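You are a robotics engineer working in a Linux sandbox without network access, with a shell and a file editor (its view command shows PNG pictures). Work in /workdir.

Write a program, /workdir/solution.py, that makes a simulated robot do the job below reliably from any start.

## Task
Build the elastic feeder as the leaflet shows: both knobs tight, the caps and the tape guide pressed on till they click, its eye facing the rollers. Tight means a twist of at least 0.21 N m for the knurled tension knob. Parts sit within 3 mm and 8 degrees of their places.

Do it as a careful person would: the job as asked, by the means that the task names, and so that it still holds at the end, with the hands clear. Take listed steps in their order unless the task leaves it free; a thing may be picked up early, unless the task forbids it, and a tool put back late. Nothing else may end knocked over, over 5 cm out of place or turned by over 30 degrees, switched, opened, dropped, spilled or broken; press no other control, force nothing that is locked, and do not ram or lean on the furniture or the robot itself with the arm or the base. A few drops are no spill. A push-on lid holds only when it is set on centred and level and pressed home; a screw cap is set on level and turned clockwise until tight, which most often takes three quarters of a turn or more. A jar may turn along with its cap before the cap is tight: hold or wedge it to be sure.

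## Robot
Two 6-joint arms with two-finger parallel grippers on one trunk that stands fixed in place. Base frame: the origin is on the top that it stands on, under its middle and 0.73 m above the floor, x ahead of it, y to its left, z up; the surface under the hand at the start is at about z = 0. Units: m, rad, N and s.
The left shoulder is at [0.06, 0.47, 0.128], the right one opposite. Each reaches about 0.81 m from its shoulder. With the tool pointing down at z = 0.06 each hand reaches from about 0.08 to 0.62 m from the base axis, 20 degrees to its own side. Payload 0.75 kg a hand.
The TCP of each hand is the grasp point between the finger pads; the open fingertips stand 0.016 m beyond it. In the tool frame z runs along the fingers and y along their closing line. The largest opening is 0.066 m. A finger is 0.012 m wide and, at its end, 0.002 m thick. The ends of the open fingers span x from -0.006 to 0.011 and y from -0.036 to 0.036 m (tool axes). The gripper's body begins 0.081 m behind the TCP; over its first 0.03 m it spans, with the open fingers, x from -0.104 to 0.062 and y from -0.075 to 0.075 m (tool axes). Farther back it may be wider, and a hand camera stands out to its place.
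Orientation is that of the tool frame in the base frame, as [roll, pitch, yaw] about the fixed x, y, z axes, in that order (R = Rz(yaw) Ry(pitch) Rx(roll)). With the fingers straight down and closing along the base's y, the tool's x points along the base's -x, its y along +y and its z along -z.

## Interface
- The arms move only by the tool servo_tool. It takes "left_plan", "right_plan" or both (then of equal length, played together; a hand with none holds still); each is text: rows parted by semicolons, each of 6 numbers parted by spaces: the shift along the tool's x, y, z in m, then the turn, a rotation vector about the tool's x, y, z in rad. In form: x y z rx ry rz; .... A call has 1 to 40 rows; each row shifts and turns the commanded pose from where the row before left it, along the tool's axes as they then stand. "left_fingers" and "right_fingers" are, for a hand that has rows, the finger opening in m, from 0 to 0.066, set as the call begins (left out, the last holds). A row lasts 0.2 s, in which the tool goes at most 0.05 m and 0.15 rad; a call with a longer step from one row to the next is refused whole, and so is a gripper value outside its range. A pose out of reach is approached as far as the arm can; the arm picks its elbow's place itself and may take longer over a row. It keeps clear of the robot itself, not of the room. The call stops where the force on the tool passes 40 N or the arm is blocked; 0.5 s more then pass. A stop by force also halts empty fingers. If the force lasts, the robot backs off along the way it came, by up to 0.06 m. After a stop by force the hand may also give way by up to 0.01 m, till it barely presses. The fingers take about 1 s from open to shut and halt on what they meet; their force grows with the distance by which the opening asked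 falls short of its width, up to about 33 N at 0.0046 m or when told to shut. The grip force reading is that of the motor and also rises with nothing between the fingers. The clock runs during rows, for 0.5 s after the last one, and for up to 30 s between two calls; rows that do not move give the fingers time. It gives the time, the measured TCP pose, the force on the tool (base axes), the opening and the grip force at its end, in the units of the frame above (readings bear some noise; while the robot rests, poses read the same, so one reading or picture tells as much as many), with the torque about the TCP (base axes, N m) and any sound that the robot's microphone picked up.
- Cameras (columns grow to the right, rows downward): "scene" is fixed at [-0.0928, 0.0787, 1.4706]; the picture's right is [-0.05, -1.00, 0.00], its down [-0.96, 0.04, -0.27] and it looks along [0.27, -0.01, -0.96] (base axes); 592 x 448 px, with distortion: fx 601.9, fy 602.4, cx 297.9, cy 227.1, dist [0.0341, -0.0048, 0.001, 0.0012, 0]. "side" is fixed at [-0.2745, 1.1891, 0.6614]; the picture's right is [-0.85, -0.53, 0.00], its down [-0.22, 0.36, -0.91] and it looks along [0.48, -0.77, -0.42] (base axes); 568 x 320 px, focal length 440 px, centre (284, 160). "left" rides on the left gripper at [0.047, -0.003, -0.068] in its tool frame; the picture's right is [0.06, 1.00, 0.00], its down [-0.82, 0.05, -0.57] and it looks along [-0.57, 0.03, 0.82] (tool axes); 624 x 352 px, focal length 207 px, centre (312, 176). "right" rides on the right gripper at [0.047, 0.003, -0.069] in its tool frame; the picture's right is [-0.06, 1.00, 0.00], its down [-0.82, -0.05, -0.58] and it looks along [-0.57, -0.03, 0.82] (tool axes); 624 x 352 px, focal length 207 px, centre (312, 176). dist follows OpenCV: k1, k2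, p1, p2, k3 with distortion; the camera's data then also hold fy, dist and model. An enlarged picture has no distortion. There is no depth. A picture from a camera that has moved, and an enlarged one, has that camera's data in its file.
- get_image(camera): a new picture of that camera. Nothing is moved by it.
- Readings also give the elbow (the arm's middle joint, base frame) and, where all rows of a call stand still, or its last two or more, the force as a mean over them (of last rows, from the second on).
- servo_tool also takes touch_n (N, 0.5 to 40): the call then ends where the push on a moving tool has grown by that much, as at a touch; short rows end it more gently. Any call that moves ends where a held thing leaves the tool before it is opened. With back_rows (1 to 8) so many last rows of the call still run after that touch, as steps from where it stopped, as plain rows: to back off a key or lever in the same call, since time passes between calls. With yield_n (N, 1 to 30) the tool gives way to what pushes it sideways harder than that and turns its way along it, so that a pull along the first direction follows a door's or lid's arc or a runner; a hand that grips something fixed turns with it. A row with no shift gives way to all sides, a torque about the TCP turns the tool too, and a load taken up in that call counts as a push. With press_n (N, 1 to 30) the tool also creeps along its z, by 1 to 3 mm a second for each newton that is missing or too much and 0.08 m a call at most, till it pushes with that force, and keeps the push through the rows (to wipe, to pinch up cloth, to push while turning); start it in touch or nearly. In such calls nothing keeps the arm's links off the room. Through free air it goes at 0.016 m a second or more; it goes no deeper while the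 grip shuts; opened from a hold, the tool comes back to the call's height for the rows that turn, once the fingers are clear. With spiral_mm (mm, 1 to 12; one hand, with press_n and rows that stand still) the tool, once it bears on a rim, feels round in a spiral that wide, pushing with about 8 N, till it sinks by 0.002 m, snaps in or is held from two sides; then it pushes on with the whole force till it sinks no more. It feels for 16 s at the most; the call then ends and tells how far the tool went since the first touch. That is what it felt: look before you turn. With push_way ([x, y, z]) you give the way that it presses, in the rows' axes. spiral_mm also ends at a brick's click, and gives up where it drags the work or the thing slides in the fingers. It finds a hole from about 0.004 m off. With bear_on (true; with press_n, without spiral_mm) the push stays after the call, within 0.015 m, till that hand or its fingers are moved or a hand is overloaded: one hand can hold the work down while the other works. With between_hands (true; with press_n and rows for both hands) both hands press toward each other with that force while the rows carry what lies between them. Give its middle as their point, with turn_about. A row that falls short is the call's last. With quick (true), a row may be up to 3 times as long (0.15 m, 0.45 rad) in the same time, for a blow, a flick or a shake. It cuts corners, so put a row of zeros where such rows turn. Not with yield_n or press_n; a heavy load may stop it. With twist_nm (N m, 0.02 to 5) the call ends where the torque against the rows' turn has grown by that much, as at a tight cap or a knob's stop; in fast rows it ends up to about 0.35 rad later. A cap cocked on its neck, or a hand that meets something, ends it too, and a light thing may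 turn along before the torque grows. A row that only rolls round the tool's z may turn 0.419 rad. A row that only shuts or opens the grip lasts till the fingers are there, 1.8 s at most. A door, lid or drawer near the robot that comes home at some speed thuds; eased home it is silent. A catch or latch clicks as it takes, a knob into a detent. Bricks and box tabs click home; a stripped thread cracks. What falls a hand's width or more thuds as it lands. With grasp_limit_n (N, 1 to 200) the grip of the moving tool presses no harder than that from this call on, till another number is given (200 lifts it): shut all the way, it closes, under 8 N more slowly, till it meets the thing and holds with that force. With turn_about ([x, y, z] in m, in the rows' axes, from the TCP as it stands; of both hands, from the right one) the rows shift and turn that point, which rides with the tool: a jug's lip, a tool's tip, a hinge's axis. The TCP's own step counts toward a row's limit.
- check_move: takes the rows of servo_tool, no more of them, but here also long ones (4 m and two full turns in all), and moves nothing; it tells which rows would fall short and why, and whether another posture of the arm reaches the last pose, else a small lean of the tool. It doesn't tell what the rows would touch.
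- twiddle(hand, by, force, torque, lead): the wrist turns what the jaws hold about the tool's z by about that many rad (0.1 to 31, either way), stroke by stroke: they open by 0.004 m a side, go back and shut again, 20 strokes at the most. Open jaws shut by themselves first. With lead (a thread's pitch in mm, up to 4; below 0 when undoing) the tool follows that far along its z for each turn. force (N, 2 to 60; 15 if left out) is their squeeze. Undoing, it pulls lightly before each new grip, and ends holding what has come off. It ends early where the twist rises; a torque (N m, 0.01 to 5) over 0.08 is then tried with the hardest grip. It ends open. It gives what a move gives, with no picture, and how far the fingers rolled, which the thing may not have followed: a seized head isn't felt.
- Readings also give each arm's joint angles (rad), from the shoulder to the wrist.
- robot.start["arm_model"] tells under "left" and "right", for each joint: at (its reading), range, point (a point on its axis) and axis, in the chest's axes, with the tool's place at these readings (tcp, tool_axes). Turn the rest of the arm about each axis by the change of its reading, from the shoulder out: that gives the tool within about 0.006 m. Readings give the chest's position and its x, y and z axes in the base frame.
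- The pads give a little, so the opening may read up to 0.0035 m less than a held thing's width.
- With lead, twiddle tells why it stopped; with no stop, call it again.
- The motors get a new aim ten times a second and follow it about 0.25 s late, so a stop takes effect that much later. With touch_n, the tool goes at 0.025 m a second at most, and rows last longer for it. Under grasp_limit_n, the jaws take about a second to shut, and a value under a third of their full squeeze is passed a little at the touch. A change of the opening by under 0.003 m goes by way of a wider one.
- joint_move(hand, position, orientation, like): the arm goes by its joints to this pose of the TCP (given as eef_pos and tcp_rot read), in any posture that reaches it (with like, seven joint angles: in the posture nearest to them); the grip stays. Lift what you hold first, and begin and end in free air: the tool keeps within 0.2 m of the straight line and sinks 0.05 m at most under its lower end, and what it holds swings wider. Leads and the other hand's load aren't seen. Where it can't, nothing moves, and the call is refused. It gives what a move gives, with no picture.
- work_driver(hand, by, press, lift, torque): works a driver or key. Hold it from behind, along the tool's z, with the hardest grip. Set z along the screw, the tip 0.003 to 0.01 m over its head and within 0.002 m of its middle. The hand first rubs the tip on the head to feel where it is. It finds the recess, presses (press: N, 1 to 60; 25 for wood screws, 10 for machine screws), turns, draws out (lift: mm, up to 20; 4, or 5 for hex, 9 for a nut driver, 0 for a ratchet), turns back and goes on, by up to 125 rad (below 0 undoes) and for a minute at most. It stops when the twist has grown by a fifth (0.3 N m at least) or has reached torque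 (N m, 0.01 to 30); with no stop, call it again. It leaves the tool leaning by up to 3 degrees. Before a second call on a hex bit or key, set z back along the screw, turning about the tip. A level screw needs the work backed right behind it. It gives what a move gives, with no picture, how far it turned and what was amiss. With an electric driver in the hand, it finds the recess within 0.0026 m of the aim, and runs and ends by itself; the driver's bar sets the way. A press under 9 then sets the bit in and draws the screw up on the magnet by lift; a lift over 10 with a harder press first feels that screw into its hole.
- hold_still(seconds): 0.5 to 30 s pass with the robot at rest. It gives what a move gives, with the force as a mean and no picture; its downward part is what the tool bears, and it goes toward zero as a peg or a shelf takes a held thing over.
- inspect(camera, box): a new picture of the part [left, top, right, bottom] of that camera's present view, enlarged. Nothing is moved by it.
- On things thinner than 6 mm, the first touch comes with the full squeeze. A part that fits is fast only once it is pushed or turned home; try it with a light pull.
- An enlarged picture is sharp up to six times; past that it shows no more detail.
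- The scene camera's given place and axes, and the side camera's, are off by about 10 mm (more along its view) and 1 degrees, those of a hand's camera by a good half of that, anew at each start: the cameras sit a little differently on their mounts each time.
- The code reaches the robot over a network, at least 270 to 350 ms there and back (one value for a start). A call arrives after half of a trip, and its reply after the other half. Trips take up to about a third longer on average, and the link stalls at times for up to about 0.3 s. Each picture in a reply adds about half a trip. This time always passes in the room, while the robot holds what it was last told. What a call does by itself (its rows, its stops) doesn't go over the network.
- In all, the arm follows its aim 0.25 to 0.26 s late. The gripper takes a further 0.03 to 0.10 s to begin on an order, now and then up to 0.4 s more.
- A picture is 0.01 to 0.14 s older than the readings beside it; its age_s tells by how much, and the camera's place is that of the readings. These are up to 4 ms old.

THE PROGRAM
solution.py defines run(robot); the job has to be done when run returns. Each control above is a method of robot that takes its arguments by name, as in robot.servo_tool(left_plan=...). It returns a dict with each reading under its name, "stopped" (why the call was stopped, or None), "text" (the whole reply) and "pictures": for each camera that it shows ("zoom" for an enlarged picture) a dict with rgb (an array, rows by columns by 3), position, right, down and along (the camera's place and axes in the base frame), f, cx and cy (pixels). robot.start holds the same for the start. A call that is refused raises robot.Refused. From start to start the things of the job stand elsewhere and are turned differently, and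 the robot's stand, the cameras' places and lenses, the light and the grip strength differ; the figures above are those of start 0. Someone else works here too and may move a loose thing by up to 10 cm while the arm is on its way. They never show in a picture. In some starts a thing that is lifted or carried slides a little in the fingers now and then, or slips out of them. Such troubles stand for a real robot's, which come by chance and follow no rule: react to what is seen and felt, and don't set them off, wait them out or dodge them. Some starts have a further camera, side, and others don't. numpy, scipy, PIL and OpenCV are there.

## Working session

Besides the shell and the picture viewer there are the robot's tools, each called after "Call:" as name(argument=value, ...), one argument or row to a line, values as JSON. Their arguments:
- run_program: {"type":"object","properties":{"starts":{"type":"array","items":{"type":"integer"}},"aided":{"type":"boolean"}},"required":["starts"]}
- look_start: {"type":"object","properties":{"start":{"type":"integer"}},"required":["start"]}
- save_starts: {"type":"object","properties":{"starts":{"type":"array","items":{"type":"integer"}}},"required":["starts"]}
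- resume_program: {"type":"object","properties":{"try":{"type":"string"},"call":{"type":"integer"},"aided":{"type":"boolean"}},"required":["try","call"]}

Start 0 reads:
time: 0.0
left_eef_pos: [0.271, 0.1036, 0.2882]
left_tcp_rot: [3.133, -0.005, -3.141]
left_force: [0.6, -0.2, 0.0]
left_torque: [-0.01, 0.0, -0.02]
left_grip_width: 0.0661
left_finger_force: 0.1
left_joint angles: [1.047, 0.271, 0.0, 1.005, 0.002, 1.874, 1.047]
left_elbow: [0.1282, 0.3503, 0.4009]
right_eef_pos: [0.2714, -0.102, 0.2871]
right_tcp_rot: [-3.133, -0.009, -3.138]
right_force: [0.5, 0.8, 0.5]
right_torque: [-0.04, 0.0, 0.01]
right_grip_width: 0.066
right_finger_force: 0.0
right_joint angles: [1.047, 0.278, 0.0, 1.002, 0.003, 1.876, 1.045]
right_elbow: [0.1323, -0.3486, 0.4]
chest position: [0.0, -0.0001, 0.128]
chest axes: [[1.0, 0.0004, 0.0], [-0.0004, 1.0, 0.0], [0.0, 0.0, 1.0]]
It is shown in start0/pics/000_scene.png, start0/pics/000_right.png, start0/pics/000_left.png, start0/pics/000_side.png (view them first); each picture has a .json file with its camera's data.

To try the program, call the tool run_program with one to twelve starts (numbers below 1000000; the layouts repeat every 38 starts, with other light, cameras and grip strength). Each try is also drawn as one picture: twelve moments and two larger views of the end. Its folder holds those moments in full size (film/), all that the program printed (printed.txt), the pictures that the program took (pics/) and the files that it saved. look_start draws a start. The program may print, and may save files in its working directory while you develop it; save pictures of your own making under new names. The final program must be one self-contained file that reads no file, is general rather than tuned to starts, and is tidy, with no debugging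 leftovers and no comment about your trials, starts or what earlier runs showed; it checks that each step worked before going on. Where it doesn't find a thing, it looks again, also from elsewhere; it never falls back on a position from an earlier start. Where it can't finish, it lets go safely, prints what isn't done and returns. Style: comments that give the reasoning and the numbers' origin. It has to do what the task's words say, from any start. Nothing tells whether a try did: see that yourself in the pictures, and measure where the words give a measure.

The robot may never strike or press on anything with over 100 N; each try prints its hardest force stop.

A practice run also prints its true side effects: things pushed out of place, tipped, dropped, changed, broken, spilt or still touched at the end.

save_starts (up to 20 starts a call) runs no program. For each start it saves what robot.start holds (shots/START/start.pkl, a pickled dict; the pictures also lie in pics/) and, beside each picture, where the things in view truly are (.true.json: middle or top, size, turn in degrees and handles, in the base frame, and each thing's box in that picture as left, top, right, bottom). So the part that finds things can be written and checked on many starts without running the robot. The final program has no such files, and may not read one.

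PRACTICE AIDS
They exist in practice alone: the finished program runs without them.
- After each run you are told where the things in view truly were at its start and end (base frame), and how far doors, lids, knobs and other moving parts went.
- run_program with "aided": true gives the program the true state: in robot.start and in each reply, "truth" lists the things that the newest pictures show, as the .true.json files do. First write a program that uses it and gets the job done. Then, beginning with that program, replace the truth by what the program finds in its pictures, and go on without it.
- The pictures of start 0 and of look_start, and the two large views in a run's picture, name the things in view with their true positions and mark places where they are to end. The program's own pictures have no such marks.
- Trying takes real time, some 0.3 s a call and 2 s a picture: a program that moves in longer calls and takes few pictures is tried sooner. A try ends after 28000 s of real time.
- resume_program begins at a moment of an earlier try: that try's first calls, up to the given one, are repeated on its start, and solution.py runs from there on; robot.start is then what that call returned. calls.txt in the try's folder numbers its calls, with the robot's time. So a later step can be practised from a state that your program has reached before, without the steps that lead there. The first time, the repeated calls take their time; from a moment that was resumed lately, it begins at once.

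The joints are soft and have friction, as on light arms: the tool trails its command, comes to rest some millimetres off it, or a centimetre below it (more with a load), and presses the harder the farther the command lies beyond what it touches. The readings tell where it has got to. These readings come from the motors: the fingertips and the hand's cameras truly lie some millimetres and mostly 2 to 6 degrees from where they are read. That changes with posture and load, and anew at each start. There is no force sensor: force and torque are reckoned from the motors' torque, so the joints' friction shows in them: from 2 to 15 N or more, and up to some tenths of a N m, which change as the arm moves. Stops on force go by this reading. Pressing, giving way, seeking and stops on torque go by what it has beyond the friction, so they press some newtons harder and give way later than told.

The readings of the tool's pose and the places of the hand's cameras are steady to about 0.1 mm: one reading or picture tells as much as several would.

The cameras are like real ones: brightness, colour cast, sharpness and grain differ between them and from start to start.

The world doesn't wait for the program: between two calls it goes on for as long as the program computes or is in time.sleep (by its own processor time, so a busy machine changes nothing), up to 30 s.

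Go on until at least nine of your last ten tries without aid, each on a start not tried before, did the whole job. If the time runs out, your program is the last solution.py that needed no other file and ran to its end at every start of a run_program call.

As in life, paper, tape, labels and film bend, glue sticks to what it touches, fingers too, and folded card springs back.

```bash
cd /workdir; ls -laR . | head -50; cat start0/pics/*.json; nproc; free -g; python3 -c "import cv2, scipy, numpy; print(cv2.__version__, scipy.__version__, numpy.__version__)"
```

```text
.:
total 16
drwxr-xr-x  4 agent agent 4096 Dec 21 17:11 .
drwxr-xr-x 22 root  root  4096 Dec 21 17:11 ..
drwxr-xr-x  2 agent agent 4096 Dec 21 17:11 pics
drwxr-xr-x  3 agent agent 4096 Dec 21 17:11 start0

./pics:
total 8
drwxr-xr-x 2 agent agent 4096 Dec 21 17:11 .
drwxr-xr-x 4 agent agent 4096 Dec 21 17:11 ..

./start0:
total 12
drwxr-xr-x 3 agent agent 4096 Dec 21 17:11 .
drwxr-xr-x 4 agent agent 4096 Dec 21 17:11 ..
drwxr-xr-x 2 agent agent 4096 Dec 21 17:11 pics

./start0/pics:
total 1220
drwxr-xr-x 2 agent agent   4096 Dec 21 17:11 .
drwxr-xr-x 3 agent agent   4096 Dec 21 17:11 ..
-rw-r--r-- 1 agent agent    198 Jan  1  1970 000_left.json
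-rw-r--r-- 1 agent agent 288624 Jan  1  1970 000_left.png
-rw-r--r-- 1 agent agent    199 Jan  1  1970 000_right.json
-rw-r--r-- 1 agent agent 298066 Jan  1  1970 000_right.png
-rw-r--r-- 1 agent agent    277 Jan  1  1970 000_scene.json
-rw-r--r-- 1 agent agent 343963 Jan  1  1970 000_scene.png
-rw-r--r-- 1 agent agent    198 Jan  1  1970 000_side.json
-rw-r--r-- 1 agent agent 290603 Jan  1  1970 000_side.png
{"position": [0.2241, 0.1007, 0.3569], "right": [-0.0586, 0.9982, 0.0077], "down": [0.8195, 0.0437, 0.5714], "along": [0.5701, 0.0398, -0.8206], "f": 206.7, "cx": 312.0, "cy": 176.0, "age_s": 0.032}{"position": [0.2251, -0.099, 0.3553], "right": [0.0567, 0.9984, -0.0106], "down": [0.8216, -0.0407, 0.5686], "along": [0.5672, -0.041, -0.8226], "f": 206.7, "cx": 312.0, "cy": 176.0, "age_s": 0.027}{"position": [-0.0928, 0.0787, 1.4706], "right": [-0.0461, -0.9989, 0.0], "down": [-0.9627, 0.0445, -0.2669], "along": [0.2666, -0.0123, -0.9637], "f": 601.9, "cx": 297.9, "cy": 227.1, "fy": 602.4, "dist": [0.0341, -0.0048, 0.001, 0.0012, 0], "model": "radial", "age_s": 0.028}{"position": [-0.2745, 1.1891, 0.6614], "right": [-0.8488, -0.5287, 0.0], "down": [-0.2239, 0.3594, -0.9059], "along": [0.479, -0.769, -0.4234], "f": 439.6, "cx": 284.0, "cy": 160.0, "age_s": 0.016}2
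               total        used        free      shared  buff/cache   available
Mem:               3           0           3           0           0           3
Swap:              0           0           0
4.12.0 1.16.1 2.3.5
```

View /workdir/start0/pics/000_scene.png

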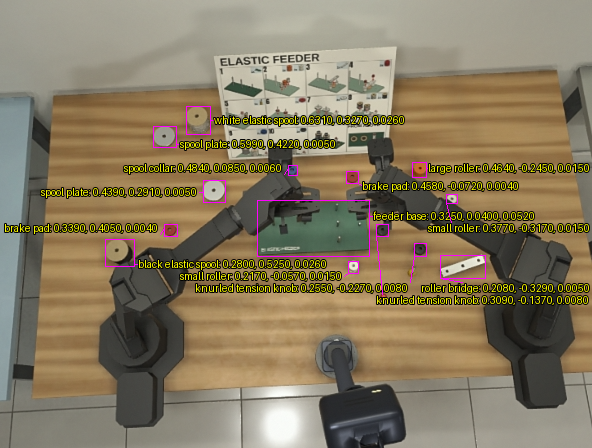

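View /workdir/start0/pics/000_right.png

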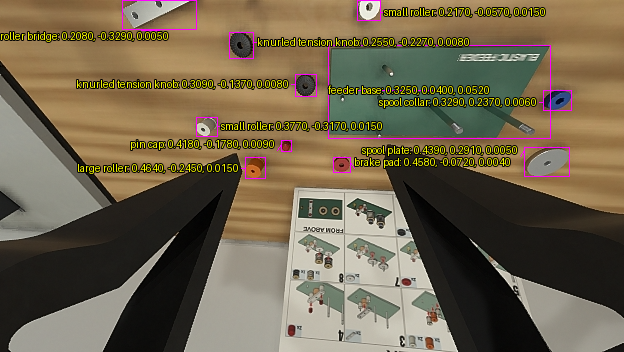

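View /workdir/start0/pics/000_left.png

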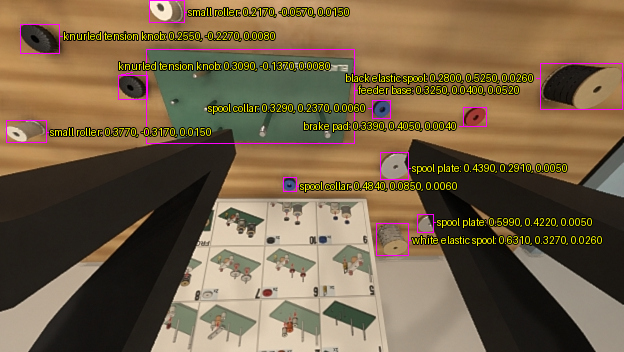

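View /workdir/start0/pics/000_side.png

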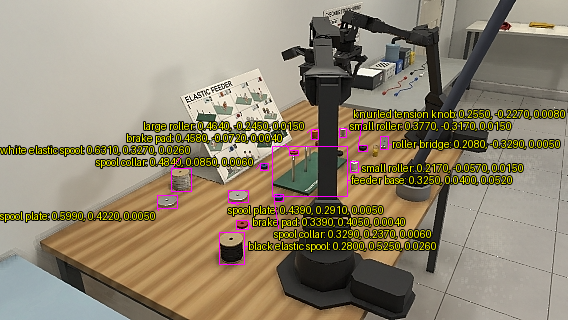

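```bash
cd /workdir; cat > solution.py <<'EOF'
import numpy as np, json, pickle
from PIL import Image
def run(robot):
    s=robot.start
    print({k:v for k,v in s.items() if k not in('pictures',)})
    r=robot.inspect(camera="scene", box=[205,40,405,165])
    print(r['text'])
    print({k:(v if k!='rgb' else v.shape) for k,v in r['pictures']['zoom'].items()})
    for b in ([210,55,310,110],[305,50,405,105],[215,100,315,160],[305,95,405,160]):
        robot.inspect(camera="scene", box=b)
    robot.inspect(camera="scene", box=[250,190,380,265])
EOF
```

```text
(no output)
```

Call:
run_program(
  starts=[0],
  aided=true,
)

```text
start 0: the program ran to its end; ended at 3 s after 6 calls; force stops 0; side effects: none; picture: runs/001_start0/film.png
truly, at the start (base frame, m): feeder base middle [0.325, 0.04, 0.052], turned -90.0 degrees; brake pad middle [0.458, -0.072, 0.004], turned 61.0 degrees; spool plate middle [0.439, 0.291, 0.005], turned 11.0 degrees; black elastic spool middle [0.28, 0.525, 0.026], turned -174.0 degrees; spool collar middle [0.484, 0.085, 0.006], turned -25.0 degrees; brake pad middle [0.339, 0.405, 0.004], turned 49.0 degrees; spool plate middle [0.599, 0.422, 0.005], turned -106.0 degrees; white elastic spool middle [0.631, 0.327, 0.026], turned -9.0 degrees; spool collar middle [0.329, 0.237, 0.006], turned -53.0 degrees; small roller middle [0.217, -0.057, 0.015], turned -146.0 degrees; large roller middle [0.464, -0.245, 0.015], turned -86.0 degrees; small roller middle [0.377, -0.317, 0.015], turned -4.0 degrees; roller bridge middle [0.208, -0.329, 0.005], turned 16.0 degrees; knurled tension knob middle [0.255, -0.227, 0.008], turned -74.0 degrees; knurled tension knob middle [0.309, -0.137, 0.008], turned -93.0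 degrees; pin cap middle [0.418, -0.178, 0.009], turned 156.0 degrees
truly, at the end (base frame, m): feeder base middle [0.325, 0.04, 0.052], turned -90.0 degrees; brake pad middle [0.458, -0.072, 0.004], turned 61.0 degrees; spool plate middle [0.439, 0.291, 0.005], turned 11.0 degrees; black elastic spool middle [0.28, 0.525, 0.026], turned -174.0 degrees; spool collar middle [0.484, 0.085, 0.006], turned -25.0 degrees; brake pad middle [0.339, 0.405, 0.004], turned 49.0 degrees; spool plate middle [0.599, 0.422, 0.005], turned -106.0 degrees; white elastic spool middle [0.631, 0.327, 0.026], turned -9.0 degrees; spool collar middle [0.329, 0.237, 0.006], turned -53.0 degrees; small roller middle [0.217, -0.057, 0.015], turned -146.0 degrees; large roller middle [0.464, -0.245, 0.015], turned -86.0 degrees; small roller middle [0.377, -0.317, 0.015], turned -4.0 degrees; roller bridge middle [0.208, -0.329, 0.005], turned 16.0 degrees; knurled tension knob middle [0.255, -0.227, 0.008], turned -74.0 degrees; knurled tension knob middle [0.309, -0.137, 0.008], turned -93.0 degrees; pin cap middle [0.418, -0.178, 0.009], turned 156.0 degrees
size': [0.024, 0.024, 0.03], 'yaw': -4.0, 'tilt': 0, 'foot_top_z': [0.0, 0.03]}, {'name': 'roller bridge', 'centre': [0.208, -0.329, 0.005], 'size': [0.022, 0.112, 0.009], 'yaw': 16.0, 'tilt': 0, 'foot_top_z': [0.0, 0.009]}, {'name': 'knurled tension knob', 'centre': [0.255, -0.227, 0.008], 'size': [0.03, 0.03, 0.015], 'yaw': -74.0, 'tilt': 0, 'foot_top_z': [0.0, 0.015]}, {'name': 'knurled tension knob', 'centre': [0.309, -0.137, 0.008], 'size': [0.03, 0.03, 0.015], 'yaw': -93.0, 'tilt': 0, 'foot_top_z': [0.0, 0.015]}, {'name': 'pin cap', 'centre': [0.418, -0.178, 0.009], 'size': [0.016, 0.016, 0.017], 'yaw': 156.0, 'tilt': 0, 'foot_top_z':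 [0.0, 0.017]}], 'arm_model': {'left': {'at': [1.0479, 0.27105, 0.0, 1.00618, 0.00087, 1.87501, 1.04632], 'range': [[-3.05433, 3.05433], [-1.81514, 1.22173], [0.0, 0.0], [0.03491, 3.10669], [-3.05433, 3.05433], [-1.8326, 2.19911], [-3.05433, 3.05433]], 'point': [[0.06, 0.47, -0.048], [0.06, 0.47, 0.0], [0.06, 0.47, 0.0], [0.1288, 0.3507, 0.2731], [0.2244, 0.1848, 0.331], [0.2722, 0.1019, 0.3599], [0.2715, 0.1028, 0.2552]], 'axis': [[0.0, 0.0, -1.0], [0.8664, 0.4994, 0.0], [0.0, 0.0, 0.0], [0.8664, 0.4994, 0.0], [-0.478, 0.8293, -0.2894], [0.8665, 0.4992, -0.0009], [0.0061, -0.0088, 0.9999]], 'slides': [False, False, False, False, False, False, False], 'tcp': [0.271, 0.1036, 0.1602], 'tool_axes': [[-1.0, 0.001, 0.0053], [0.0011, 1.0, 0.0087], [-0.0053, 0.0087, -0.9999]]}, 'right': {'at': [1.04772, 0.27663, 0.0, 1.00182, 0.00384, 1.87571, 1.04493], 'range': [[-3.05433, 3.05433], [-1.81514, 1.22173], [0.0, 0.0], [0.03491, 3.10669], [-3.05433, 3.05433], [-1.8326, 2.19911], [-3.05433, 3.05433]], 'point': [[0.06, -0.47, -0.048], [0.06, -0.47, 0.0], [0.06, -0.47, 0.0], [0.1295, -0.3494, 0.2724], [0.2252, -0.1835, 0.33], [0.273, -0.1005, 0.3588], [0.272, -0.1014, 0.2541]], 'axis': [[0.0, 0.0, 1.0], [-0.8663, 0.4995, 0.0], [0.0, 0.0, 0.0], [-0.8663, 0.4995, 0.0], [0.4783, 0.8296, 0.2882], [-0.8669, 0.4985, 0.0037], [-0.0094, -0.009, -0.9999]], 'slides': [False, False, False, False, False, False, False], 'tcp': [0.2712, -0.1023, 0.1591], 'tool_axes': [[-1.0, -0.0032, 0.0087], [-0.0033, 1.0, -0.009], [-0.0086, -0.009, -0.9999]]}}}
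2.96 times; it has an f, cx and cy of its own
{'position': array([-0.0928,  0.0787,  1.4706]), 'right': array([-0.0461, -0.9989,  0.    ]), 'down': array([-0.9627,  0.0445, -0.2669]), 'along': array([ 0.2666, -0.0123, -0.9637]), 'f': 1783.7, 'cx': 275.1, 'cy': 593.4, 'age_s': 0.048, 'rgb': (450, 592, 3)}
```

Call:
save_starts(
  starts=[0,1,2,3,4,5,6,7,8,9,10,11,12,13,14,15,16,17,18,19],
)

```text
shots/0: start.pkl, pics/000_scene.true.json, pics/000_right.true.json, pics/000_left.true.json, pics/000_side.true.json
shots/1: start.pkl, pics/000_scene.true.json, pics/000_right.true.json, pics/000_left.true.json, pics/000_side.true.json
shots/2: start.pkl, pics/000_scene.true.json, pics/000_right.true.json, pics/000_left.true.json, pics/000_side.true.json
shots/3: start.pkl, pics/000_scene.true.json, pics/000_right.true.json, pics/000_left.true.json, pics/000_side.true.json
shots/4: start.pkl, pics/000_scene.true.json, pics/000_right.true.json, pics/000_left.true.json, pics/000_side.true.json
shots/5: start.pkl, pics/000_scene.true.json, pics/000_right.true.json, pics/000_left.true.json, pics/000_side.true.json
shots/6: start.pkl, pics/000_scene.true.json, pics/000_right.true.json, pics/000_left.true.json, pics/000_side.true.json
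shots/7: start.pkl, pics/000_scene.true.json, pics/000_right.true.json, pics/000_left.true.json, pics/000_side.true.json
shots/8: start.pkl, pics/000_scene.true.json, pics/000_right.true.json, pics/000_left.true.json, pics/000_side.true.json
shots/9: start.pkl, pics/000_scene.true.json, pics/000_right.true.json, pics/000_left.true.json, pics/000_side.true.json
shots/10: start.pkl, pics/000_scene.true.json, pics/000_right.true.json, pics/000_left.true.json, pics/000_side.true.json
shots/11: start.pkl, pics/000_scene.true.json, pics/000_right.true.json, pics/000_left.true.json, pics/000_side.true.json
shots/12: start.pkl, pics/000_scene.true.json, pics/000_right.true.json, pics/000_left.true.json, pics/000_side.true.json
shots/13: start.pkl, pics/000_scene.true.json, pics/000_right.true.json, pics/000_left.true.json, pics/000_side.true.json
shots/14: start.pkl, pics/000_scene.true.json, pics/000_right.true.json, pics/000_left.true.json, pics/000_side.true.json
shots/15: start.pkl, pics/000_scene.true.json, pics/000_right.true.json, pics/000_left.true.json, pics/000_side.true.json
shots/16: start.pkl, pics/000_scene.true.json, pics/000_right.true.json, pics/000_left.true.json, pics/000_side.true.json
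shots/17: start.pkl, pics/000_scene.true.json, pics/000_right.true.json, pics/000_left.true.json, pics/000_side.true.json
shots/18: start.pkl, pics/000_scene.true.json, pics/000_right.true.json, pics/000_left.true.json, pics/000_side.true.json
shots/19: start.pkl, pics/000_scene.true.json, pics/000_right.true.json, pics/000_left.true.json, pics/000_side.true.json
```

```bash
cd /workdir; ls -R runs shots/0 shots/1| head -70; cat runs/001_start0/printed.txt | head -c 9000; echo; cat shots/0/pics/000_scene.true.json
```

```text
runs:
001_start0

runs/001_start0:
calls.txt
film
film.png
pics
printed.txt
solution.py

runs/001_start0/film:
00_0s.png
01_0s.png
02_0s.png
03_0s.png
04_0s.png
05_0s.png
06_3s.png
07_3s.png
08_3s.png
09_3s.png
10_3s.png
11_3s.png

runs/001_start0/pics:
000_left.json
000_left.png
000_right.json
000_right.png
000_scene.json
000_scene.png
000_side.json
000_side.png
001_zoom.json
001_zoom.png
002_zoom.json
002_zoom.png
003_zoom.json
003_zoom.png
004_zoom.json
004_zoom.png
005_zoom.json
005_zoom.png
006_zoom.json
006_zoom.png

shots/0:
pics
start.pkl

shots/0/pics:
000_left.json
000_left.png
000_left.true.json
000_right.json
000_right.png
000_right.true.json
000_scene.json
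000_scene.png
000_scene.true.json
000_side.json
000_side.png
000_side.true.json

shots/1:
pics
start.pkl

shots/1/pics:
{'stopped': None, 'text': 'time: 0.0\nleft_eef_pos: [0.271, 0.1036, 0.2882]\nleft_tcp_rot: [3.133, -0.005, -3.141]\nleft_force: [0.6, -0.2, 0.0]\nleft_torque: [-0.01, 0.0, -0.02]\nleft_grip_width: 0.0661\nleft_finger_force: 0.1\nleft_joint angles: [1.047, 0.271, 0.0, 1.005, 0.002, 1.874, 1.047]\nleft_elbow: [0.1282, 0.3503, 0.4009]\nright_eef_pos: [0.2714, -0.102, 0.2871]\nright_tcp_rot: [-3.133, -0.009, -3.138]\nright_force: [0.5, 0.8, 0.5]\nright_torque: [-0.04, 0.0, 0.01]\nright_grip_width: 0.066\nright_finger_force: 0.0\nright_joint angles: [1.047, 0.278, 0.0, 1.002, 0.003, 1.876, 1.045]\nright_elbow: [0.1323, -0.3486, 0.4]\nchest position: [0.0, -0.0001, 0.128]\nchest axes: [[1.0, 0.0004, 0.0], [-0.0004, 1.0, 0.0], [0.0, 0.0, 1.0]]', 'time': 0.0, 'left_eef_pos': [0.271, 0.1036, 0.2882], 'left_tcp_rot': [3.133, -0.005, -3.141], 'left_force': [0.6, -0.2, 0.0], 'left_torque': [-0.01, 0.0, -0.02], 'left_grip_width': 0.0661, 'left_finger_force': 0.1, 'left_joint angles': [1.047, 0.271, 0.0, 1.005, 0.002, 1.874, 1.047], 'left_elbow': [0.1282, 0.3503, 0.4009], 'right_eef_pos': [0.2714, -0.102, 0.2871], 'right_tcp_rot': [-3.133, -0.009, -3.138], 'right_force': [0.5, 0.8, 0.5], 'right_torque': [-0.04, 0.0, 0.01], 'right_grip_width': 0.066, 'right_finger_force': 0.0, 'right_joint angles': [1.047, 0.278, 0.0, 1.002, 0.003, 1.876, 1.045], 'right_elbow': [0.1323, -0.3486, 0.4], 'chest position': [0.0, -0.0001, 0.128], 'chest axes': [[1.0, 0.0004, 0.0], [-0.0004, 1.0, 0.0], [0.0, 0.0, 1.0]], 'truth': [{'name': 'feeder base', 'centre': [0.325, 0.04, 0.052], 'size': [0.28, 0.13, 0.104], 'yaw': -90.0, 'tilt': 0, 'foot_top_z': [0.0, 0.105]}, {'name': 'brake pad', 'centre':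 [0.458, -0.072, 0.004], 'size': [0.032, 0.032, 0.008], 'yaw': 61.0, 'tilt': 0, 'foot_top_z': [0.0, 0.008]}, {'name': 'spool plate', 'centre': [0.439, 0.291, 0.005], 'size': [0.058, 0.058, 0.009], 'yaw': 11.0, 'tilt': 0, 'foot_top_z': [0.0, 0.009]}, {'name': 'black elastic spool', 'centre': [0.28, 0.525, 0.026], 'size': [0.055, 0.055, 0.052], 'yaw': -174.0, 'tilt': 0, 'foot_top_z': [0.0, 0.052]}, {'name': 'spool collar', 'centre': [0.484, 0.085, 0.006], 'size': [0.026, 0.026, 0.012], 'yaw': -25.0, 'tilt': 0, 'foot_top_z': [0.0, 0.012]}, {'name': 'brake pad', 'centre': [0.339, 0.405, 0.004], 'size': [0.032, 0.032, 0.008], 'yaw': 49.0, 'tilt': 0, 'foot_top_z': [0.0, 0.008]}, {'name': 'spool plate', 'centre': [0.599, 0.422, 0.005], 'size': [0.058, 0.058, 0.009], 'yaw': -106.0, 'tilt': 0, 'foot_top_z': [0.0, 0.009]}, {'name': 'white elastic spool', 'centre': [0.631, 0.327, 0.026], 'size': [0.055, 0.055, 0.052], 'yaw': -9.0, 'tilt': 0, 'foot_top_z': [0.0, 0.052]}, {'name': 'spool collar', 'centre': [0.329, 0.237, 0.006], 'size': [0.026, 0.026, 0.012], 'yaw': -53.0, 'tilt': 0, 'foot_top_z': [0.0, 0.012]}, {'name': 'small roller', 'centre': [0.217, -0.057, 0.015], 'size': [0.024, 0.024, 0.03], 'yaw': -146.0, 'tilt': 0, 'foot_top_z': [0.0, 0.03]}, {'name': 'large roller', 'centre': [0.464, -0.245, 0.015], 'size': [0.032, 0.032, 0.03], 'yaw': -86.0, 'tilt': 0, 'foot_top_z': [0.0, 0.03]}, {'name': 'small roller', 'centre': [0.377, -0.317, 0.015], 'size': [0.024, 0.024, 0.03], 'yaw': -4.0, 'tilt': 0, 'foot_top_z': [0.0, 0.03]}, {'name': 'roller bridge', 'centre': [0.208, -0.329, 0.005], 'size': [0.022, 0.112, 0.009], 'yaw': 16.0, 'tilt': 0, 'foot_top_z': [0.0, 0.009]}, {'name': 'knurled tension knob', 'centre': [0.255, -0.227, 0.008], 'size': [0.03, 0.03, 0.015], 'yaw': -74.0, 'tilt':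 0, 'foot_top_z': [0.0, 0.015]}, {'name': 'knurled tension knob', 'centre': [0.309, -0.137, 0.008], 'size': [0.03, 0.03, 0.015], 'yaw': -93.0, 'tilt': 0, 'foot_top_z': [0.0, 0.015]}, {'name': 'pin cap', 'centre': [0.418, -0.178, 0.009], 'size': [0.016, 0.016, 0.017], 'yaw': 156.0, 'tilt': 0, 'foot_top_z': [0.0, 0.017]}], 'arm_model': {'left': {'at': [1.0479, 0.27105, 0.0, 1.00618, 0.00087, 1.87501, 1.04632], 'range': [[-3.05433, 3.05433], [-1.81514, 1.22173], [0.0, 0.0], [0.03491, 3.10669], [-3.05433, 3.05433], [-1.8326, 2.19911], [-3.05433, 3.05433]], 'point': [[0.06, 0.47, -0.048], [0.06, 0.47, 0.0], [0.06, 0.47, 0.0], [0.1288, 0.3507, 0.2731], [0.2244, 0.1848, 0.331], [0.2722, 0.1019, 0.3599], [0.2715, 0.1028, 0.2552]], 'axis': [[0.0, 0.0, -1.0], [0.8664, 0.4994, 0.0], [0.0, 0.0, 0.0], [0.8664, 0.4994, 0.0], [-0.478, 0.8293, -0.2894], [0.8665, 0.4992, -0.0009], [0.0061, -0.0088, 0.9999]], 'slides': [False, False, False, False, False, False, False], 'tcp': [0.271, 0.1036, 0.1602], 'tool_axes': [[-1.0, 0.001, 0.0053], [0.0011, 1.0, 0.0087], [-0.0053, 0.0087, -0.9999]]}, 'right': {'at': [1.04772, 0.27663, 0.0, 1.00182, 0.00384, 1.87571, 1.04493], 'range': [[-3.05433, 3.05433], [-1.81514, 1.22173], [0.0, 0.0], [0.03491, 3.10669], [-3.05433, 3.05433], [-1.8326, 2.19911], [-3.05433, 3.05433]], 'point': [[0.06, -0.47, -0.048], [0.06, -0.47, 0.0], [0.06, -0.47, 0.0], [0.1295, -0.3494, 0.2724], [0.2252, -0.1835, 0.33], [0.273, -0.1005, 0.3588], [0.272, -0.1014, 0.2541]], 'axis': [[0.0, 0.0, 1.0], [-0.8663, 0.4995, 0.0], [0.0, 0.0, 0.0], [-0.8663, 0.4995, 0.0], [0.4783, 0.8296, 0.2882], [-0.8669, 0.4985, 0.0037], [-0.0094, -0.009, -0.9999]], 'slides': [False, False, False, False, False, False, False], 'tcp': [0.2712, -0.1023, 0.1591], 'tool_axes': [[-1.0, -0.0032, 0.0087], [-0.0033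, 1.0, -0.009], [-0.0086, -0.009, -0.9999]]}}}
2.96 times; it has an f, cx and cy of its own
{'position': array([-0.0928,  0.0787,  1.4706]), 'right': array([-0.0461, -0.9989,  0.    ]), 'down': array([-0.9627,  0.0445, -0.2669]), 'along': array([ 0.2666, -0.0123, -0.9637]), 'f': 1783.7, 'cx': 275.1, 'cy': 593.4, 'age_s': 0.048, 'rgb': (450, 592, 3)}

{"time_s": 0.0, "things": [{"name": "feeder base", "centre": [0.325, 0.04, 0.052], "size": [0.28, 0.13, 0.104], "yaw": -90.0, "tilt": 0, "foot_top_z": [0.0, 0.105], "box": [257, 200, 369, 256]}, {"name": "brake pad", "centre": [0.458, -0.072, 0.004], "size": [0.032, 0.032, 0.008], "yaw": 61.0, "tilt": 0, "foot_top_z": [0.0, 0.008], "box": [346, 171, 358, 183]}, {"name": "spool plate", "centre": [0.439, 0.291, 0.005], "size": [0.058, 0.058, 0.009], "yaw": 11.0, "tilt": 0, "foot_top_z": [0.0, 0.009], "box": [203, 180, 225, 202]}, {"name": "black elastic spool", "centre": [0.28, 0.525, 0.026], "size": [0.055, 0.055, 0.052], "yaw": -174.0, "tilt": 0, "foot_top_z": [0.0, 0.052], "box": [105, 239, 134, 266]}, {"name": "spool collar", "centre": [0.484, 0.085, 0.006], "size": [0.026, 0.026, 0.012], "yaw": -25.0, "tilt": 0, "foot_top_z": [0.0, 0.012], "box": [288, 165, 297, 175]}, {"name": "brake pad", "centre": [0.339, 0.405, 0.004], "size": [0.032, 0.032, 0.008], "yaw": 49.0, "tilt": 0, "foot_top_z": [0.0, 0.008], "box": [164, 224, 177, 236]}, {"name": "spool plate", "centre": [0.599, 0.422, 0.005], "size": [0.058, 0.058, 0.009], "yaw": -106.0, "tilt": 0, "foot_top_z": [0.0, 0.009], "box": [153, 126, 176, 147]}, {"name": "white elastic spool", "centre": [0.631, 0.327, 0.026], "size": [0.055, 0.055, 0.052], "yaw": -9.0, "tilt": 0, "foot_top_z": [0.0, 0.052], "box": [186, 106, 210, 134]}, {"name": "spool collar", "centre": [0.329, 0.237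, 0.006], "size": [0.026, 0.026, 0.012], "yaw": -53.0, "tilt": 0, "foot_top_z": [0.0, 0.012]}, {"name": "small roller", "centre": [0.217, -0.057, 0.015], "size": [0.024, 0.024, 0.03], "yaw": -146.0, "tilt": 0, "foot_top_z": [0.0, 0.03], "box": [348, 261, 358, 273]}, {"name": "large roller", "centre": [0.464, -0.245, 0.015], "size": [0.032, 0.032, 0.03], "yaw": -86.0, "tilt": 0, "foot_top_z": [0.0, 0.03], "box": [412, 162, 426, 177]}, {"name": "small roller", "centre": [0.377, -0.317, 0.015], "size": [0.024, 0.024, 0.03], "yaw": -4.0, "tilt": 0, "foot_top_z": [0.0, 0.03], "box": [446, 194, 457, 203]}, {"name": "roller bridge", "centre": [0.208, -0.329, 0.005], "size": [0.022, 0.112, 0.009], "yaw": 16.0, "tilt": 0, "foot_top_z": [0.0, 0.009], "box": [440, 255, 485, 278]}, {"name": "knurled tension knob", "centre": [0.255, -0.227, 0.008], "size": [0.03, 0.03, 0.015], "yaw": -74.0, "tilt": 0, "foot_top_z": [0.0, 0.015], "box": [414, 243, 426, 256]}, {"name": "knurled tension knob", "centre": [0.309, -0.137, 0.008], "size": [0.03, 0.03, 0.015], "yaw": -93.0, "tilt": 0, "foot_top_z": [0.0, 0.015], "box": [376, 224, 388, 236]}, {"name": "pin cap", "centre": [0.418, -0.178, 0.009], "size": [0.016, 0.016, 0.017], "yaw": 156.0, "tilt": 0, "foot_top_z": [0.0, 0.017]}]}
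```

View /workdir/runs/001_start0/pics/001_zoom.png

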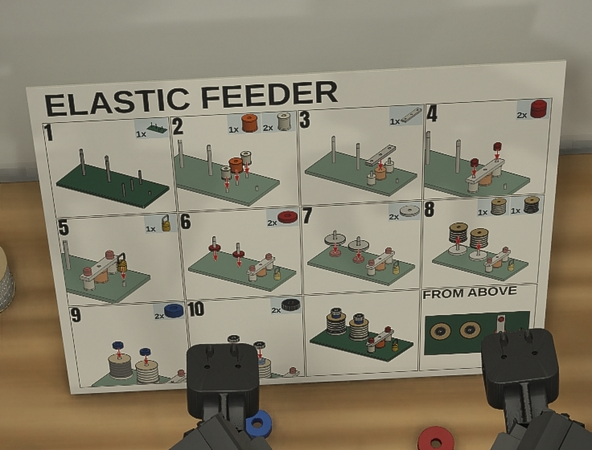

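View /workdir/runs/001_start0/pics/002_zoom.png

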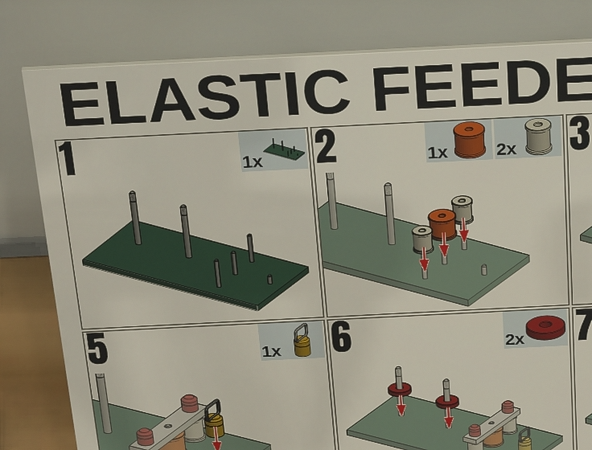

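View /workdir/runs/001_start0/pics/003_zoom.png

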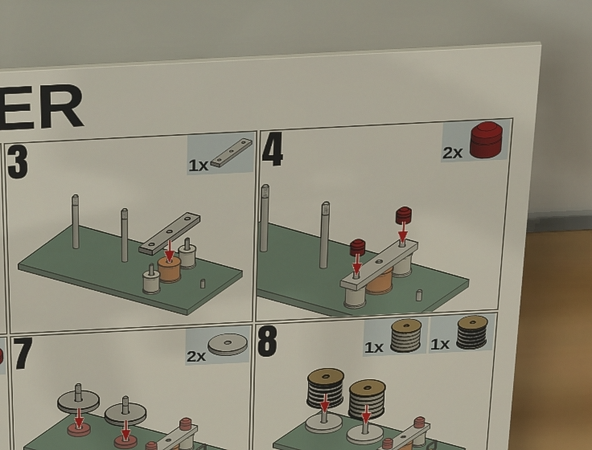

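View /workdir/runs/001_start0/pics/006_zoom.png

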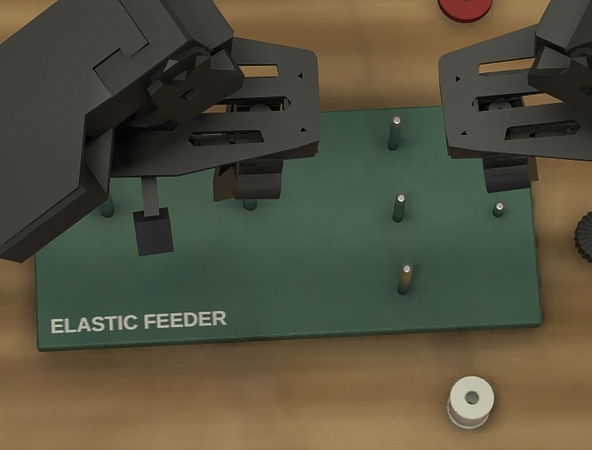

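View /workdir/runs/001_start0/film.png

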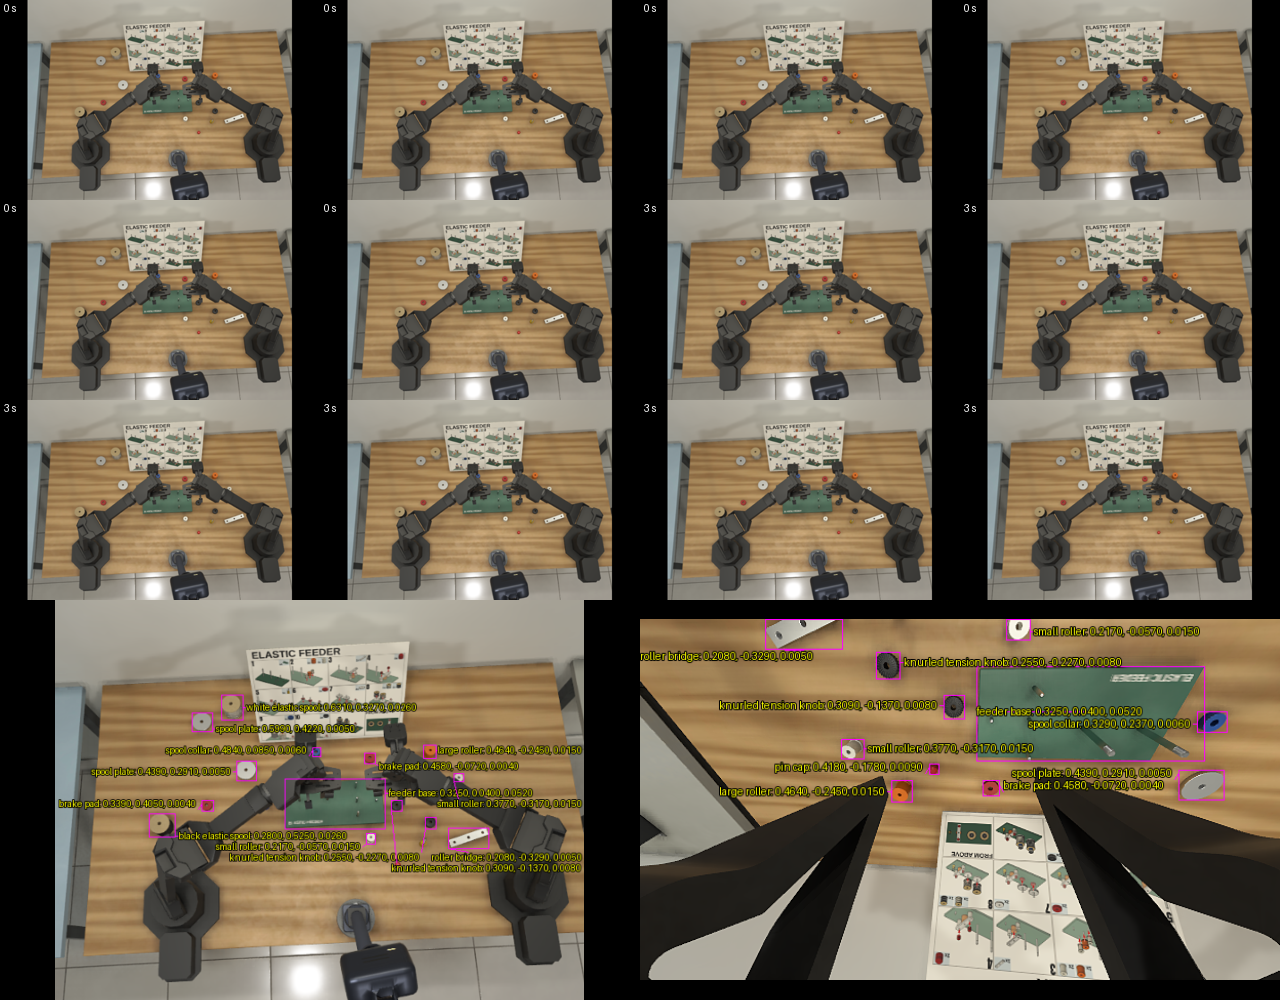

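```bash
cd /workdir; cat > t_lay.py <<'EOF'
import json,glob,pickle,numpy as np
from PIL import Image
ims=[]
for s in range(20):
    d={}
    for f in glob.glob(f'shots/{s}/pics/*.true.json'):
        for t in json.load(open(f))['things']:
            d[(t['name'],tuple(t['centre']))]=t
    st=pickle.load(open(f'shots/{s}/start.pkl','rb'))
    print(s,len(d),list(st['pictures']),st['chest position'],st['left_eef_pos'],st['right_eef_pos'])
    for k,t in sorted(d.items()):
        if s<4 or t['name'] in('feeder base',) or t['tilt']!=0: print('   ',t['name'],t['centre'],t['size'],t['yaw'],t['tilt'],t['foot_top_z'],{k:v for k,v in t.items() if k not in('name','centre','size','yaw','tilt','foot_top_z','box')})
    ims.append(st['pictures']['scene']['rgb'])
print([i.shape for i in ims])
for k in range(4):
    W=Image.new('RGB',(1800,920))
    for j,i in enumerate(ims[k*6:k*6+6]): W.paste(Image.fromarray(i),((j%3)*600,(j//3)*460))
    W.save(f'/tmp/lay{k}.png')
EOF
python3 t_lay.py
```

```text
0 16 ['scene', 'right', 'left', 'side'] [0.0, -0.0001, 0.128] [0.271, 0.1036, 0.2882] [0.2714, -0.102, 0.2871]
    black elastic spool [0.28, 0.525, 0.026] [0.055, 0.055, 0.052] -174.0 0 [0.0, 0.052] {}
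    brake pad [0.339, 0.405, 0.004] [0.032, 0.032, 0.008] 49.0 0 [0.0, 0.008] {}
    brake pad [0.458, -0.072, 0.004] [0.032, 0.032, 0.008] 61.0 0 [0.0, 0.008] {}
    feeder base [0.325, 0.04, 0.052] [0.28, 0.13, 0.104] -90.0 0 [0.0, 0.105] {}
    knurled tension knob [0.255, -0.227, 0.008] [0.03, 0.03, 0.015] -74.0 0 [0.0, 0.015] {}
    knurled tension knob [0.309, -0.137, 0.008] [0.03, 0.03, 0.015] -93.0 0 [0.0, 0.015] {}
    large roller [0.464, -0.245, 0.015] [0.032, 0.032, 0.03] -86.0 0 [0.0, 0.03] {}
    pin cap [0.418, -0.178, 0.009] [0.016, 0.016, 0.017] 156.0 0 [0.0, 0.017] {}
    roller bridge [0.208, -0.329, 0.005] [0.022, 0.112, 0.009] 16.0 0 [0.0, 0.009] {}
    small roller [0.217, -0.057, 0.015] [0.024, 0.024, 0.03] -146.0 0 [0.0, 0.03] {}
    small roller [0.377, -0.317, 0.015] [0.024, 0.024, 0.03] -4.0 0 [0.0, 0.03] {}
    spool collar [0.329, 0.237, 0.006] [0.026, 0.026, 0.012] -53.0 0 [0.0, 0.012] {}
    spool collar [0.484, 0.085, 0.006] [0.026, 0.026, 0.012] -25.0 0 [0.0, 0.012] {}
    spool plate [0.439, 0.291, 0.005] [0.058, 0.058, 0.009] 11.0 0 [0.0, 0.009] {}
    spool plate [0.599, 0.422, 0.005] [0.058, 0.058, 0.009] -106.0 0 [0.0, 0.009] {}
    white elastic spool [0.631, 0.327, 0.026] [0.055, 0.055, 0.052] -9.0 0 [0.0, 0.052] {}
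1 16 ['scene', 'right', 'left', 'side'] [-0.0001, 0.0, 0.1281] [0.2684, 0.1101, 0.2832] [0.3144, -0.1638, 0.2896]
    black elastic spool [0.429, 0.386, 0.026] [0.055, 0.055, 0.052] 108.0 0 [0.0, 0.052] {}
    brake pad [0.326, 0.422, 0.004] [0.032, 0.032, 0.008] 92.0 0 [0.0, 0.008] {}
    brake pad [0.524, 0.355, 0.004] [0.032, 0.032, 0.008] 80.0 0 [0.0, 0.008] {}
    feeder base [0.285, 0.086, 0.052] [0.28, 0.13, 0.104] -84.0 0 [0.0, 0.105] {}
    knurled tension knob [0.367, -0.211, 0.008] [0.03, 0.03, 0.015] -103.0 0 [0.0, 0.015] {}
    knurled tension knob [0.445, -0.337, 0.008] [0.03, 0.03, 0.015] -23.0 0 [0.0, 0.015] {}
    large roller [0.522, -0.32, 0.015] [0.032, 0.032, 0.03] 55.0 0 [0.0, 0.03] {}
    pin cap [0.392, -0.066, 0.009] [0.016, 0.016, 0.017] 47.0 0 [0.0, 0.017] {}
    roller bridge [0.281, -0.243, 0.005] [0.022, 0.112, 0.009] -23.0 0 [0.0, 0.009] {}
    small roller [0.165, -0.046, 0.015] [0.024, 0.024, 0.03] -132.0 0 [0.0, 0.03] {}
    small roller [0.469, 0.171, 0.015] [0.024, 0.024, 0.03] -151.0 0 [0.0, 0.03] {}
    spool collar [0.411, 0.018, 0.006] [0.026, 0.026, 0.012] -16.0 0 [0.0, 0.012] {}
    spool collar [0.426, 0.106, 0.006] [0.026, 0.026, 0.012] -91.0 0 [0.0, 0.012] {}
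    spool plate [0.143, 0.252, 0.005] [0.058, 0.058, 0.009] -42.0 0 [0.0, 0.009] {}
    spool plate [0.351, 0.292, 0.005] [0.058, 0.058, 0.009] -154.0 0 [0.0, 0.009] {}
    white elastic spool [0.208, 0.392, 0.026] [0.055, 0.055, 0.052] -172.0 0 [0.0, 0.052] {}
2 16 ['scene', 'right', 'left', 'side'] [0.0001, 0.0, 0.128] [0.3297, 0.1307, 0.2561] [0.3304, -0.1267, 0.2555]
    black elastic spool [0.192, 0.188, 0.026] [0.055, 0.055, 0.052] -98.0 0 [0.0, 0.052] {}
    brake pad [0.388, 0.155, 0.004] [0.032, 0.032, 0.008] 170.0 0 [0.0, 0.008] {}
    brake pad [0.423, 0.038, 0.004] [0.032, 0.032, 0.008] 130.0 0 [0.0, 0.008] {}
    feeder base [0.239, -0.016, 0.052] [0.28, 0.13, 0.104] 108.0 0 [0.0, 0.105] {}
    knurled tension knob [0.144, -0.261, 0.008] [0.03, 0.03, 0.015] 126.0 0 [0.0, 0.015] {}
    knurled tension knob [0.576, -0.279, 0.008] [0.03, 0.03, 0.015] 142.0 0 [0.0, 0.015] {}
    large roller [0.409, -0.093, 0.015] [0.032, 0.032, 0.03] -168.0 0 [0.0, 0.03] {}
    pin cap [0.301, -0.195, 0.009] [0.016, 0.016, 0.017] 107.0 0 [0.0, 0.017] {}
    roller bridge [0.32, -0.416, 0.005] [0.022, 0.112, 0.009] 2.0 0 [0.0, 0.009] {}
    small roller [0.39, -0.31, 0.015] [0.024, 0.024, 0.03] -4.0 0 [0.0, 0.03] {}
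    small roller [0.5, -0.381, 0.015] [0.024, 0.024, 0.03] 38.0 0 [0.0, 0.03] {}
    spool collar [0.261, 0.249, 0.006] [0.026, 0.026, 0.012] -49.0 0 [0.0, 0.012] {}
    spool collar [0.399, 0.365, 0.006] [0.026, 0.026, 0.012] 77.0 0 [0.0, 0.012] {}
    spool plate [0.348, 0.457, 0.005] [0.058, 0.058, 0.009] 101.0 0 [0.0, 0.009] {}
    spool plate [0.406, 0.264, 0.005] [0.058, 0.058, 0.009] 140.0 0 [0.0, 0.009] {}
    white elastic spool [0.576, 0.331, 0.026] [0.055, 0.055, 0.052] 86.0 0 [0.0, 0.052] {}
3 16 ['scene', 'right', 'left', 'side'] [-0.0, 0.0, 0.128] [0.2699, 0.2295, 0.3222] [0.3502, -0.0528, 0.254]
    black elastic spool [0.385, 0.392, 0.026] [0.055, 0.055, 0.052] 114.0 0 [0.0, 0.052] {}
    brake pad [0.381, 0.482, 0.004] [0.032, 0.032, 0.008] 180.0 0 [0.0, 0.008] {}
    brake pad [0.529, 0.335, 0.004] [0.032, 0.032, 0.008] 118.0 0 [0.0, 0.008] {}
    feeder base [0.188, 0.092, 0.052] [0.28, 0.13, 0.104] 93.0 0 [0.0, 0.105] {}
    knurled tension knob [0.253, -0.431, 0.008] [0.03, 0.03, 0.015] -18.0 0 [0.0, 0.015] {}
    knurled tension knob [0.362, -0.078, 0.008] [0.03, 0.03, 0.015] 1.0 0 [0.0, 0.015] {}
    large roller [0.477, -0.258, 0.015] [0.032, 0.032, 0.03] -50.0 0 [0.0, 0.03] {}
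    pin cap [0.369, -0.237, 0.009] [0.016, 0.016, 0.017] -99.0 0 [0.0, 0.017] {}
    roller bridge [0.352, -0.139, 0.005] [0.022, 0.112, 0.009] -75.0 0 [0.0, 0.009] {}
    small roller [0.327, 0.056, 0.015] [0.024, 0.024, 0.03] 41.0 0 [0.0, 0.03] {}
    small roller [0.44, 0.055, 0.015] [0.024, 0.024, 0.03] 80.0 0 [0.0, 0.03] {}
    spool collar [0.312, 0.387, 0.006] [0.026, 0.026, 0.012] -145.0 0 [0.0, 0.012] {}
    spool collar [0.339, 0.278, 0.006] [0.026, 0.026, 0.012] 150.0 0 [0.0, 0.012] {}
    spool plate [0.431, -0.032, 0.005] [0.058, 0.058, 0.009] 87.0 0 [0.0, 0.009] {}
    spool plate [0.453, 0.25, 0.005] [0.058, 0.058, 0.009] 75.0 0 [0.0, 0.009] {}
    white elastic spool [0.272, 0.288, 0.026] [0.055, 0.055, 0.052] 167.0 0 [0.0, 0.052] {}
4 16 ['scene', 'right', 'left', 'side'] [-0.0001, 0.0001, 0.128] [0.3095, 0.1734, 0.2919] [0.273, -0.0977, 0.2923]
    feeder base [0.201, 0.061, 0.052] [0.28, 0.13, 0.104] -71.0 0 [0.0, 0.105] {}
5 16 ['scene', 'right', 'left', 'side'] [0.0001, 0.0001, 0.128] [0.3065, 0.1779, 0.2561] [0.3472, -0.072, 0.2547]
    feeder base [0.209, 0.108, 0.052] [0.28, 0.13, 0.104] -10.0 0 [0.0, 0.105] {}
6 16 ['scene', 'right', 'left', 'side'] [0.0, -0.0, 0.1279] [0.3435, 0.239, 0.2546] [0.3419, -0.0916, 0.2531]
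    feeder base [0.31, 0.022, 0.052] [0.28, 0.13, 0.104] -87.0 0 [0.0, 0.105] {}
7 16 ['scene', 'right', 'left', 'side'] [0.0001, -0.0001, 0.1281] [0.2791, 0.0792, 0.2819] [0.3235, -0.1448, 0.2558]
    feeder base [0.234, 0.006, 0.052] [0.28, 0.13, 0.104] -116.0 0 [0.0, 0.105] {}
8 16 ['scene', 'right', 'left', 'side'] [0.0001, -0.0, 0.1281] [0.2784, 0.0817, 0.2815] [0.3139, -0.1637, 0.2552]
    feeder base [0.225, 0.04, 0.052] [0.28, 0.13, 0.104] -90.0 0 [0.0, 0.105] {}
9 16 ['scene', 'right', 'left', 'side'] [-0.0002, -0.0001, 0.1279] [0.3456, 0.2367, 0.2568] [0.3502, -0.0572, 0.2541]
    feeder base [0.202, 0.147, 0.052] [0.28, 0.13, 0.104] 78.0 0 [0.0, 0.105] {}
10 16 ['scene', 'right', 'left', 'side'] [-0.0001, 0.0001, 0.1279] [0.2913, 0.2019, 0.2956] [0.2806, -0.0751, 0.2906]
    feeder base [0.247, 0.038, 0.052] [0.28, 0.13, 0.104] 87.0 0 [0.0, 0.105] {}
11 16 ['scene', 'right', 'left', 'side'] [-0.0001, -0.0001, 0.1281] [0.2875, 0.0413, 0.2538] [0.3964, -0.4693, 0.2525]
    feeder base [0.275, -0.06, 0.052] [0.28, 0.13, 0.104] -90.0 0 [0.0, 0.105] {}
12 16 ['scene', 'right', 'left', 'side'] [0.0003, -0.0001, 0.128] [0.3191, 0.1551, 0.2928] [0.3438, -0.0857, 0.2545]
    feeder base [0.283, 0.075, 0.052] [0.28, 0.13, 0.104] -70.0 0 [0.0, 0.105] {}
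13 16 ['scene', 'right', 'left', 'side'] [0.0001, 0.0, 0.1282] [0.3497, 0.0601, 0.2557] [0.3431, -0.2398, 0.2563]
    feeder base [0.281, -0.073, 0.052] [0.28, 0.13, 0.104] -87.0 0 [0.0, 0.105] {}
14 16 ['scene', 'right', 'left', 'side'] [0.0001, 0.0, 0.1281] [0.3, 0.189, 0.2554] [0.3232, -0.1453, 0.2539]
    feeder base [0.26, 0.077, 0.052] [0.28, 0.13, 0.104] -89.0 0 [0.0, 0.105] {}
15 16 ['scene', 'right', 'left', 'side'] [0.0, 0.0001, 0.128] [0.2674, 0.232, 0.3218] [0.3003, -0.4699, 0.3261]
    feeder base [0.209, 0.186, 0.052] [0.28, 0.13, 0.104] -17.0 0 [0.0, 0.105] {}
16 16 ['scene', 'right', 'left', 'side'] [-0.0001, 0.0002, 0.1281] [0.3032, 0.1845, 0.2561] [0.2804, -0.0751, 0.2871]
    feeder base [0.331, 0.074, 0.052] [0.28, 0.13, 0.104] 2.0 0 [0.0, 0.105] {}
17 16 ['scene', 'right', 'left', 'side'] [-0.0001, -0.0001, 0.1281] [0.35, 0.0573, 0.2535] [0.3039, -0.1826, 0.2798]
    feeder base [0.298, -0.021, 0.052] [0.28, 0.13, 0.104] -82.0 0 [0.0, 0.105] {}
18 16 ['scene', 'right', 'left', 'side'] [-0.0, -0.0, 0.128] [0.2669, 0.1145, 0.2954] [0.3289, -0.1305, 0.2557]
    feeder base [0.42, -0.003, 0.052] [0.28, 0.13, 0.104] -99.0 0 [0.0, 0.105] {}
19 16 ['scene', 'right', 'left', 'side'] [0.0, -0.0001, 0.128] [0.2717, 0.1022, 0.2879] [0.2758, -0.0892, 0.2883]
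    feeder base [0.208, 0.015, 0.052] [0.28, 0.13, 0.104] -96.0 0 [0.0, 0.105] {}
[(448, 592, 3), (448, 592, 3), (448, 592, 3), (448, 592, 3), (448, 592, 3), (448, 592, 3), (448, 592, 3), (448, 592, 3), (448, 592, 3), (448, 592, 3), (448, 592, 3), (448, 592, 3), (448, 592, 3), (448, 592, 3), (448, 592, 3), (448, 592, 3), (448, 592, 3), (448, 592, 3), (448, 592, 3), (448, 592, 3)]
```

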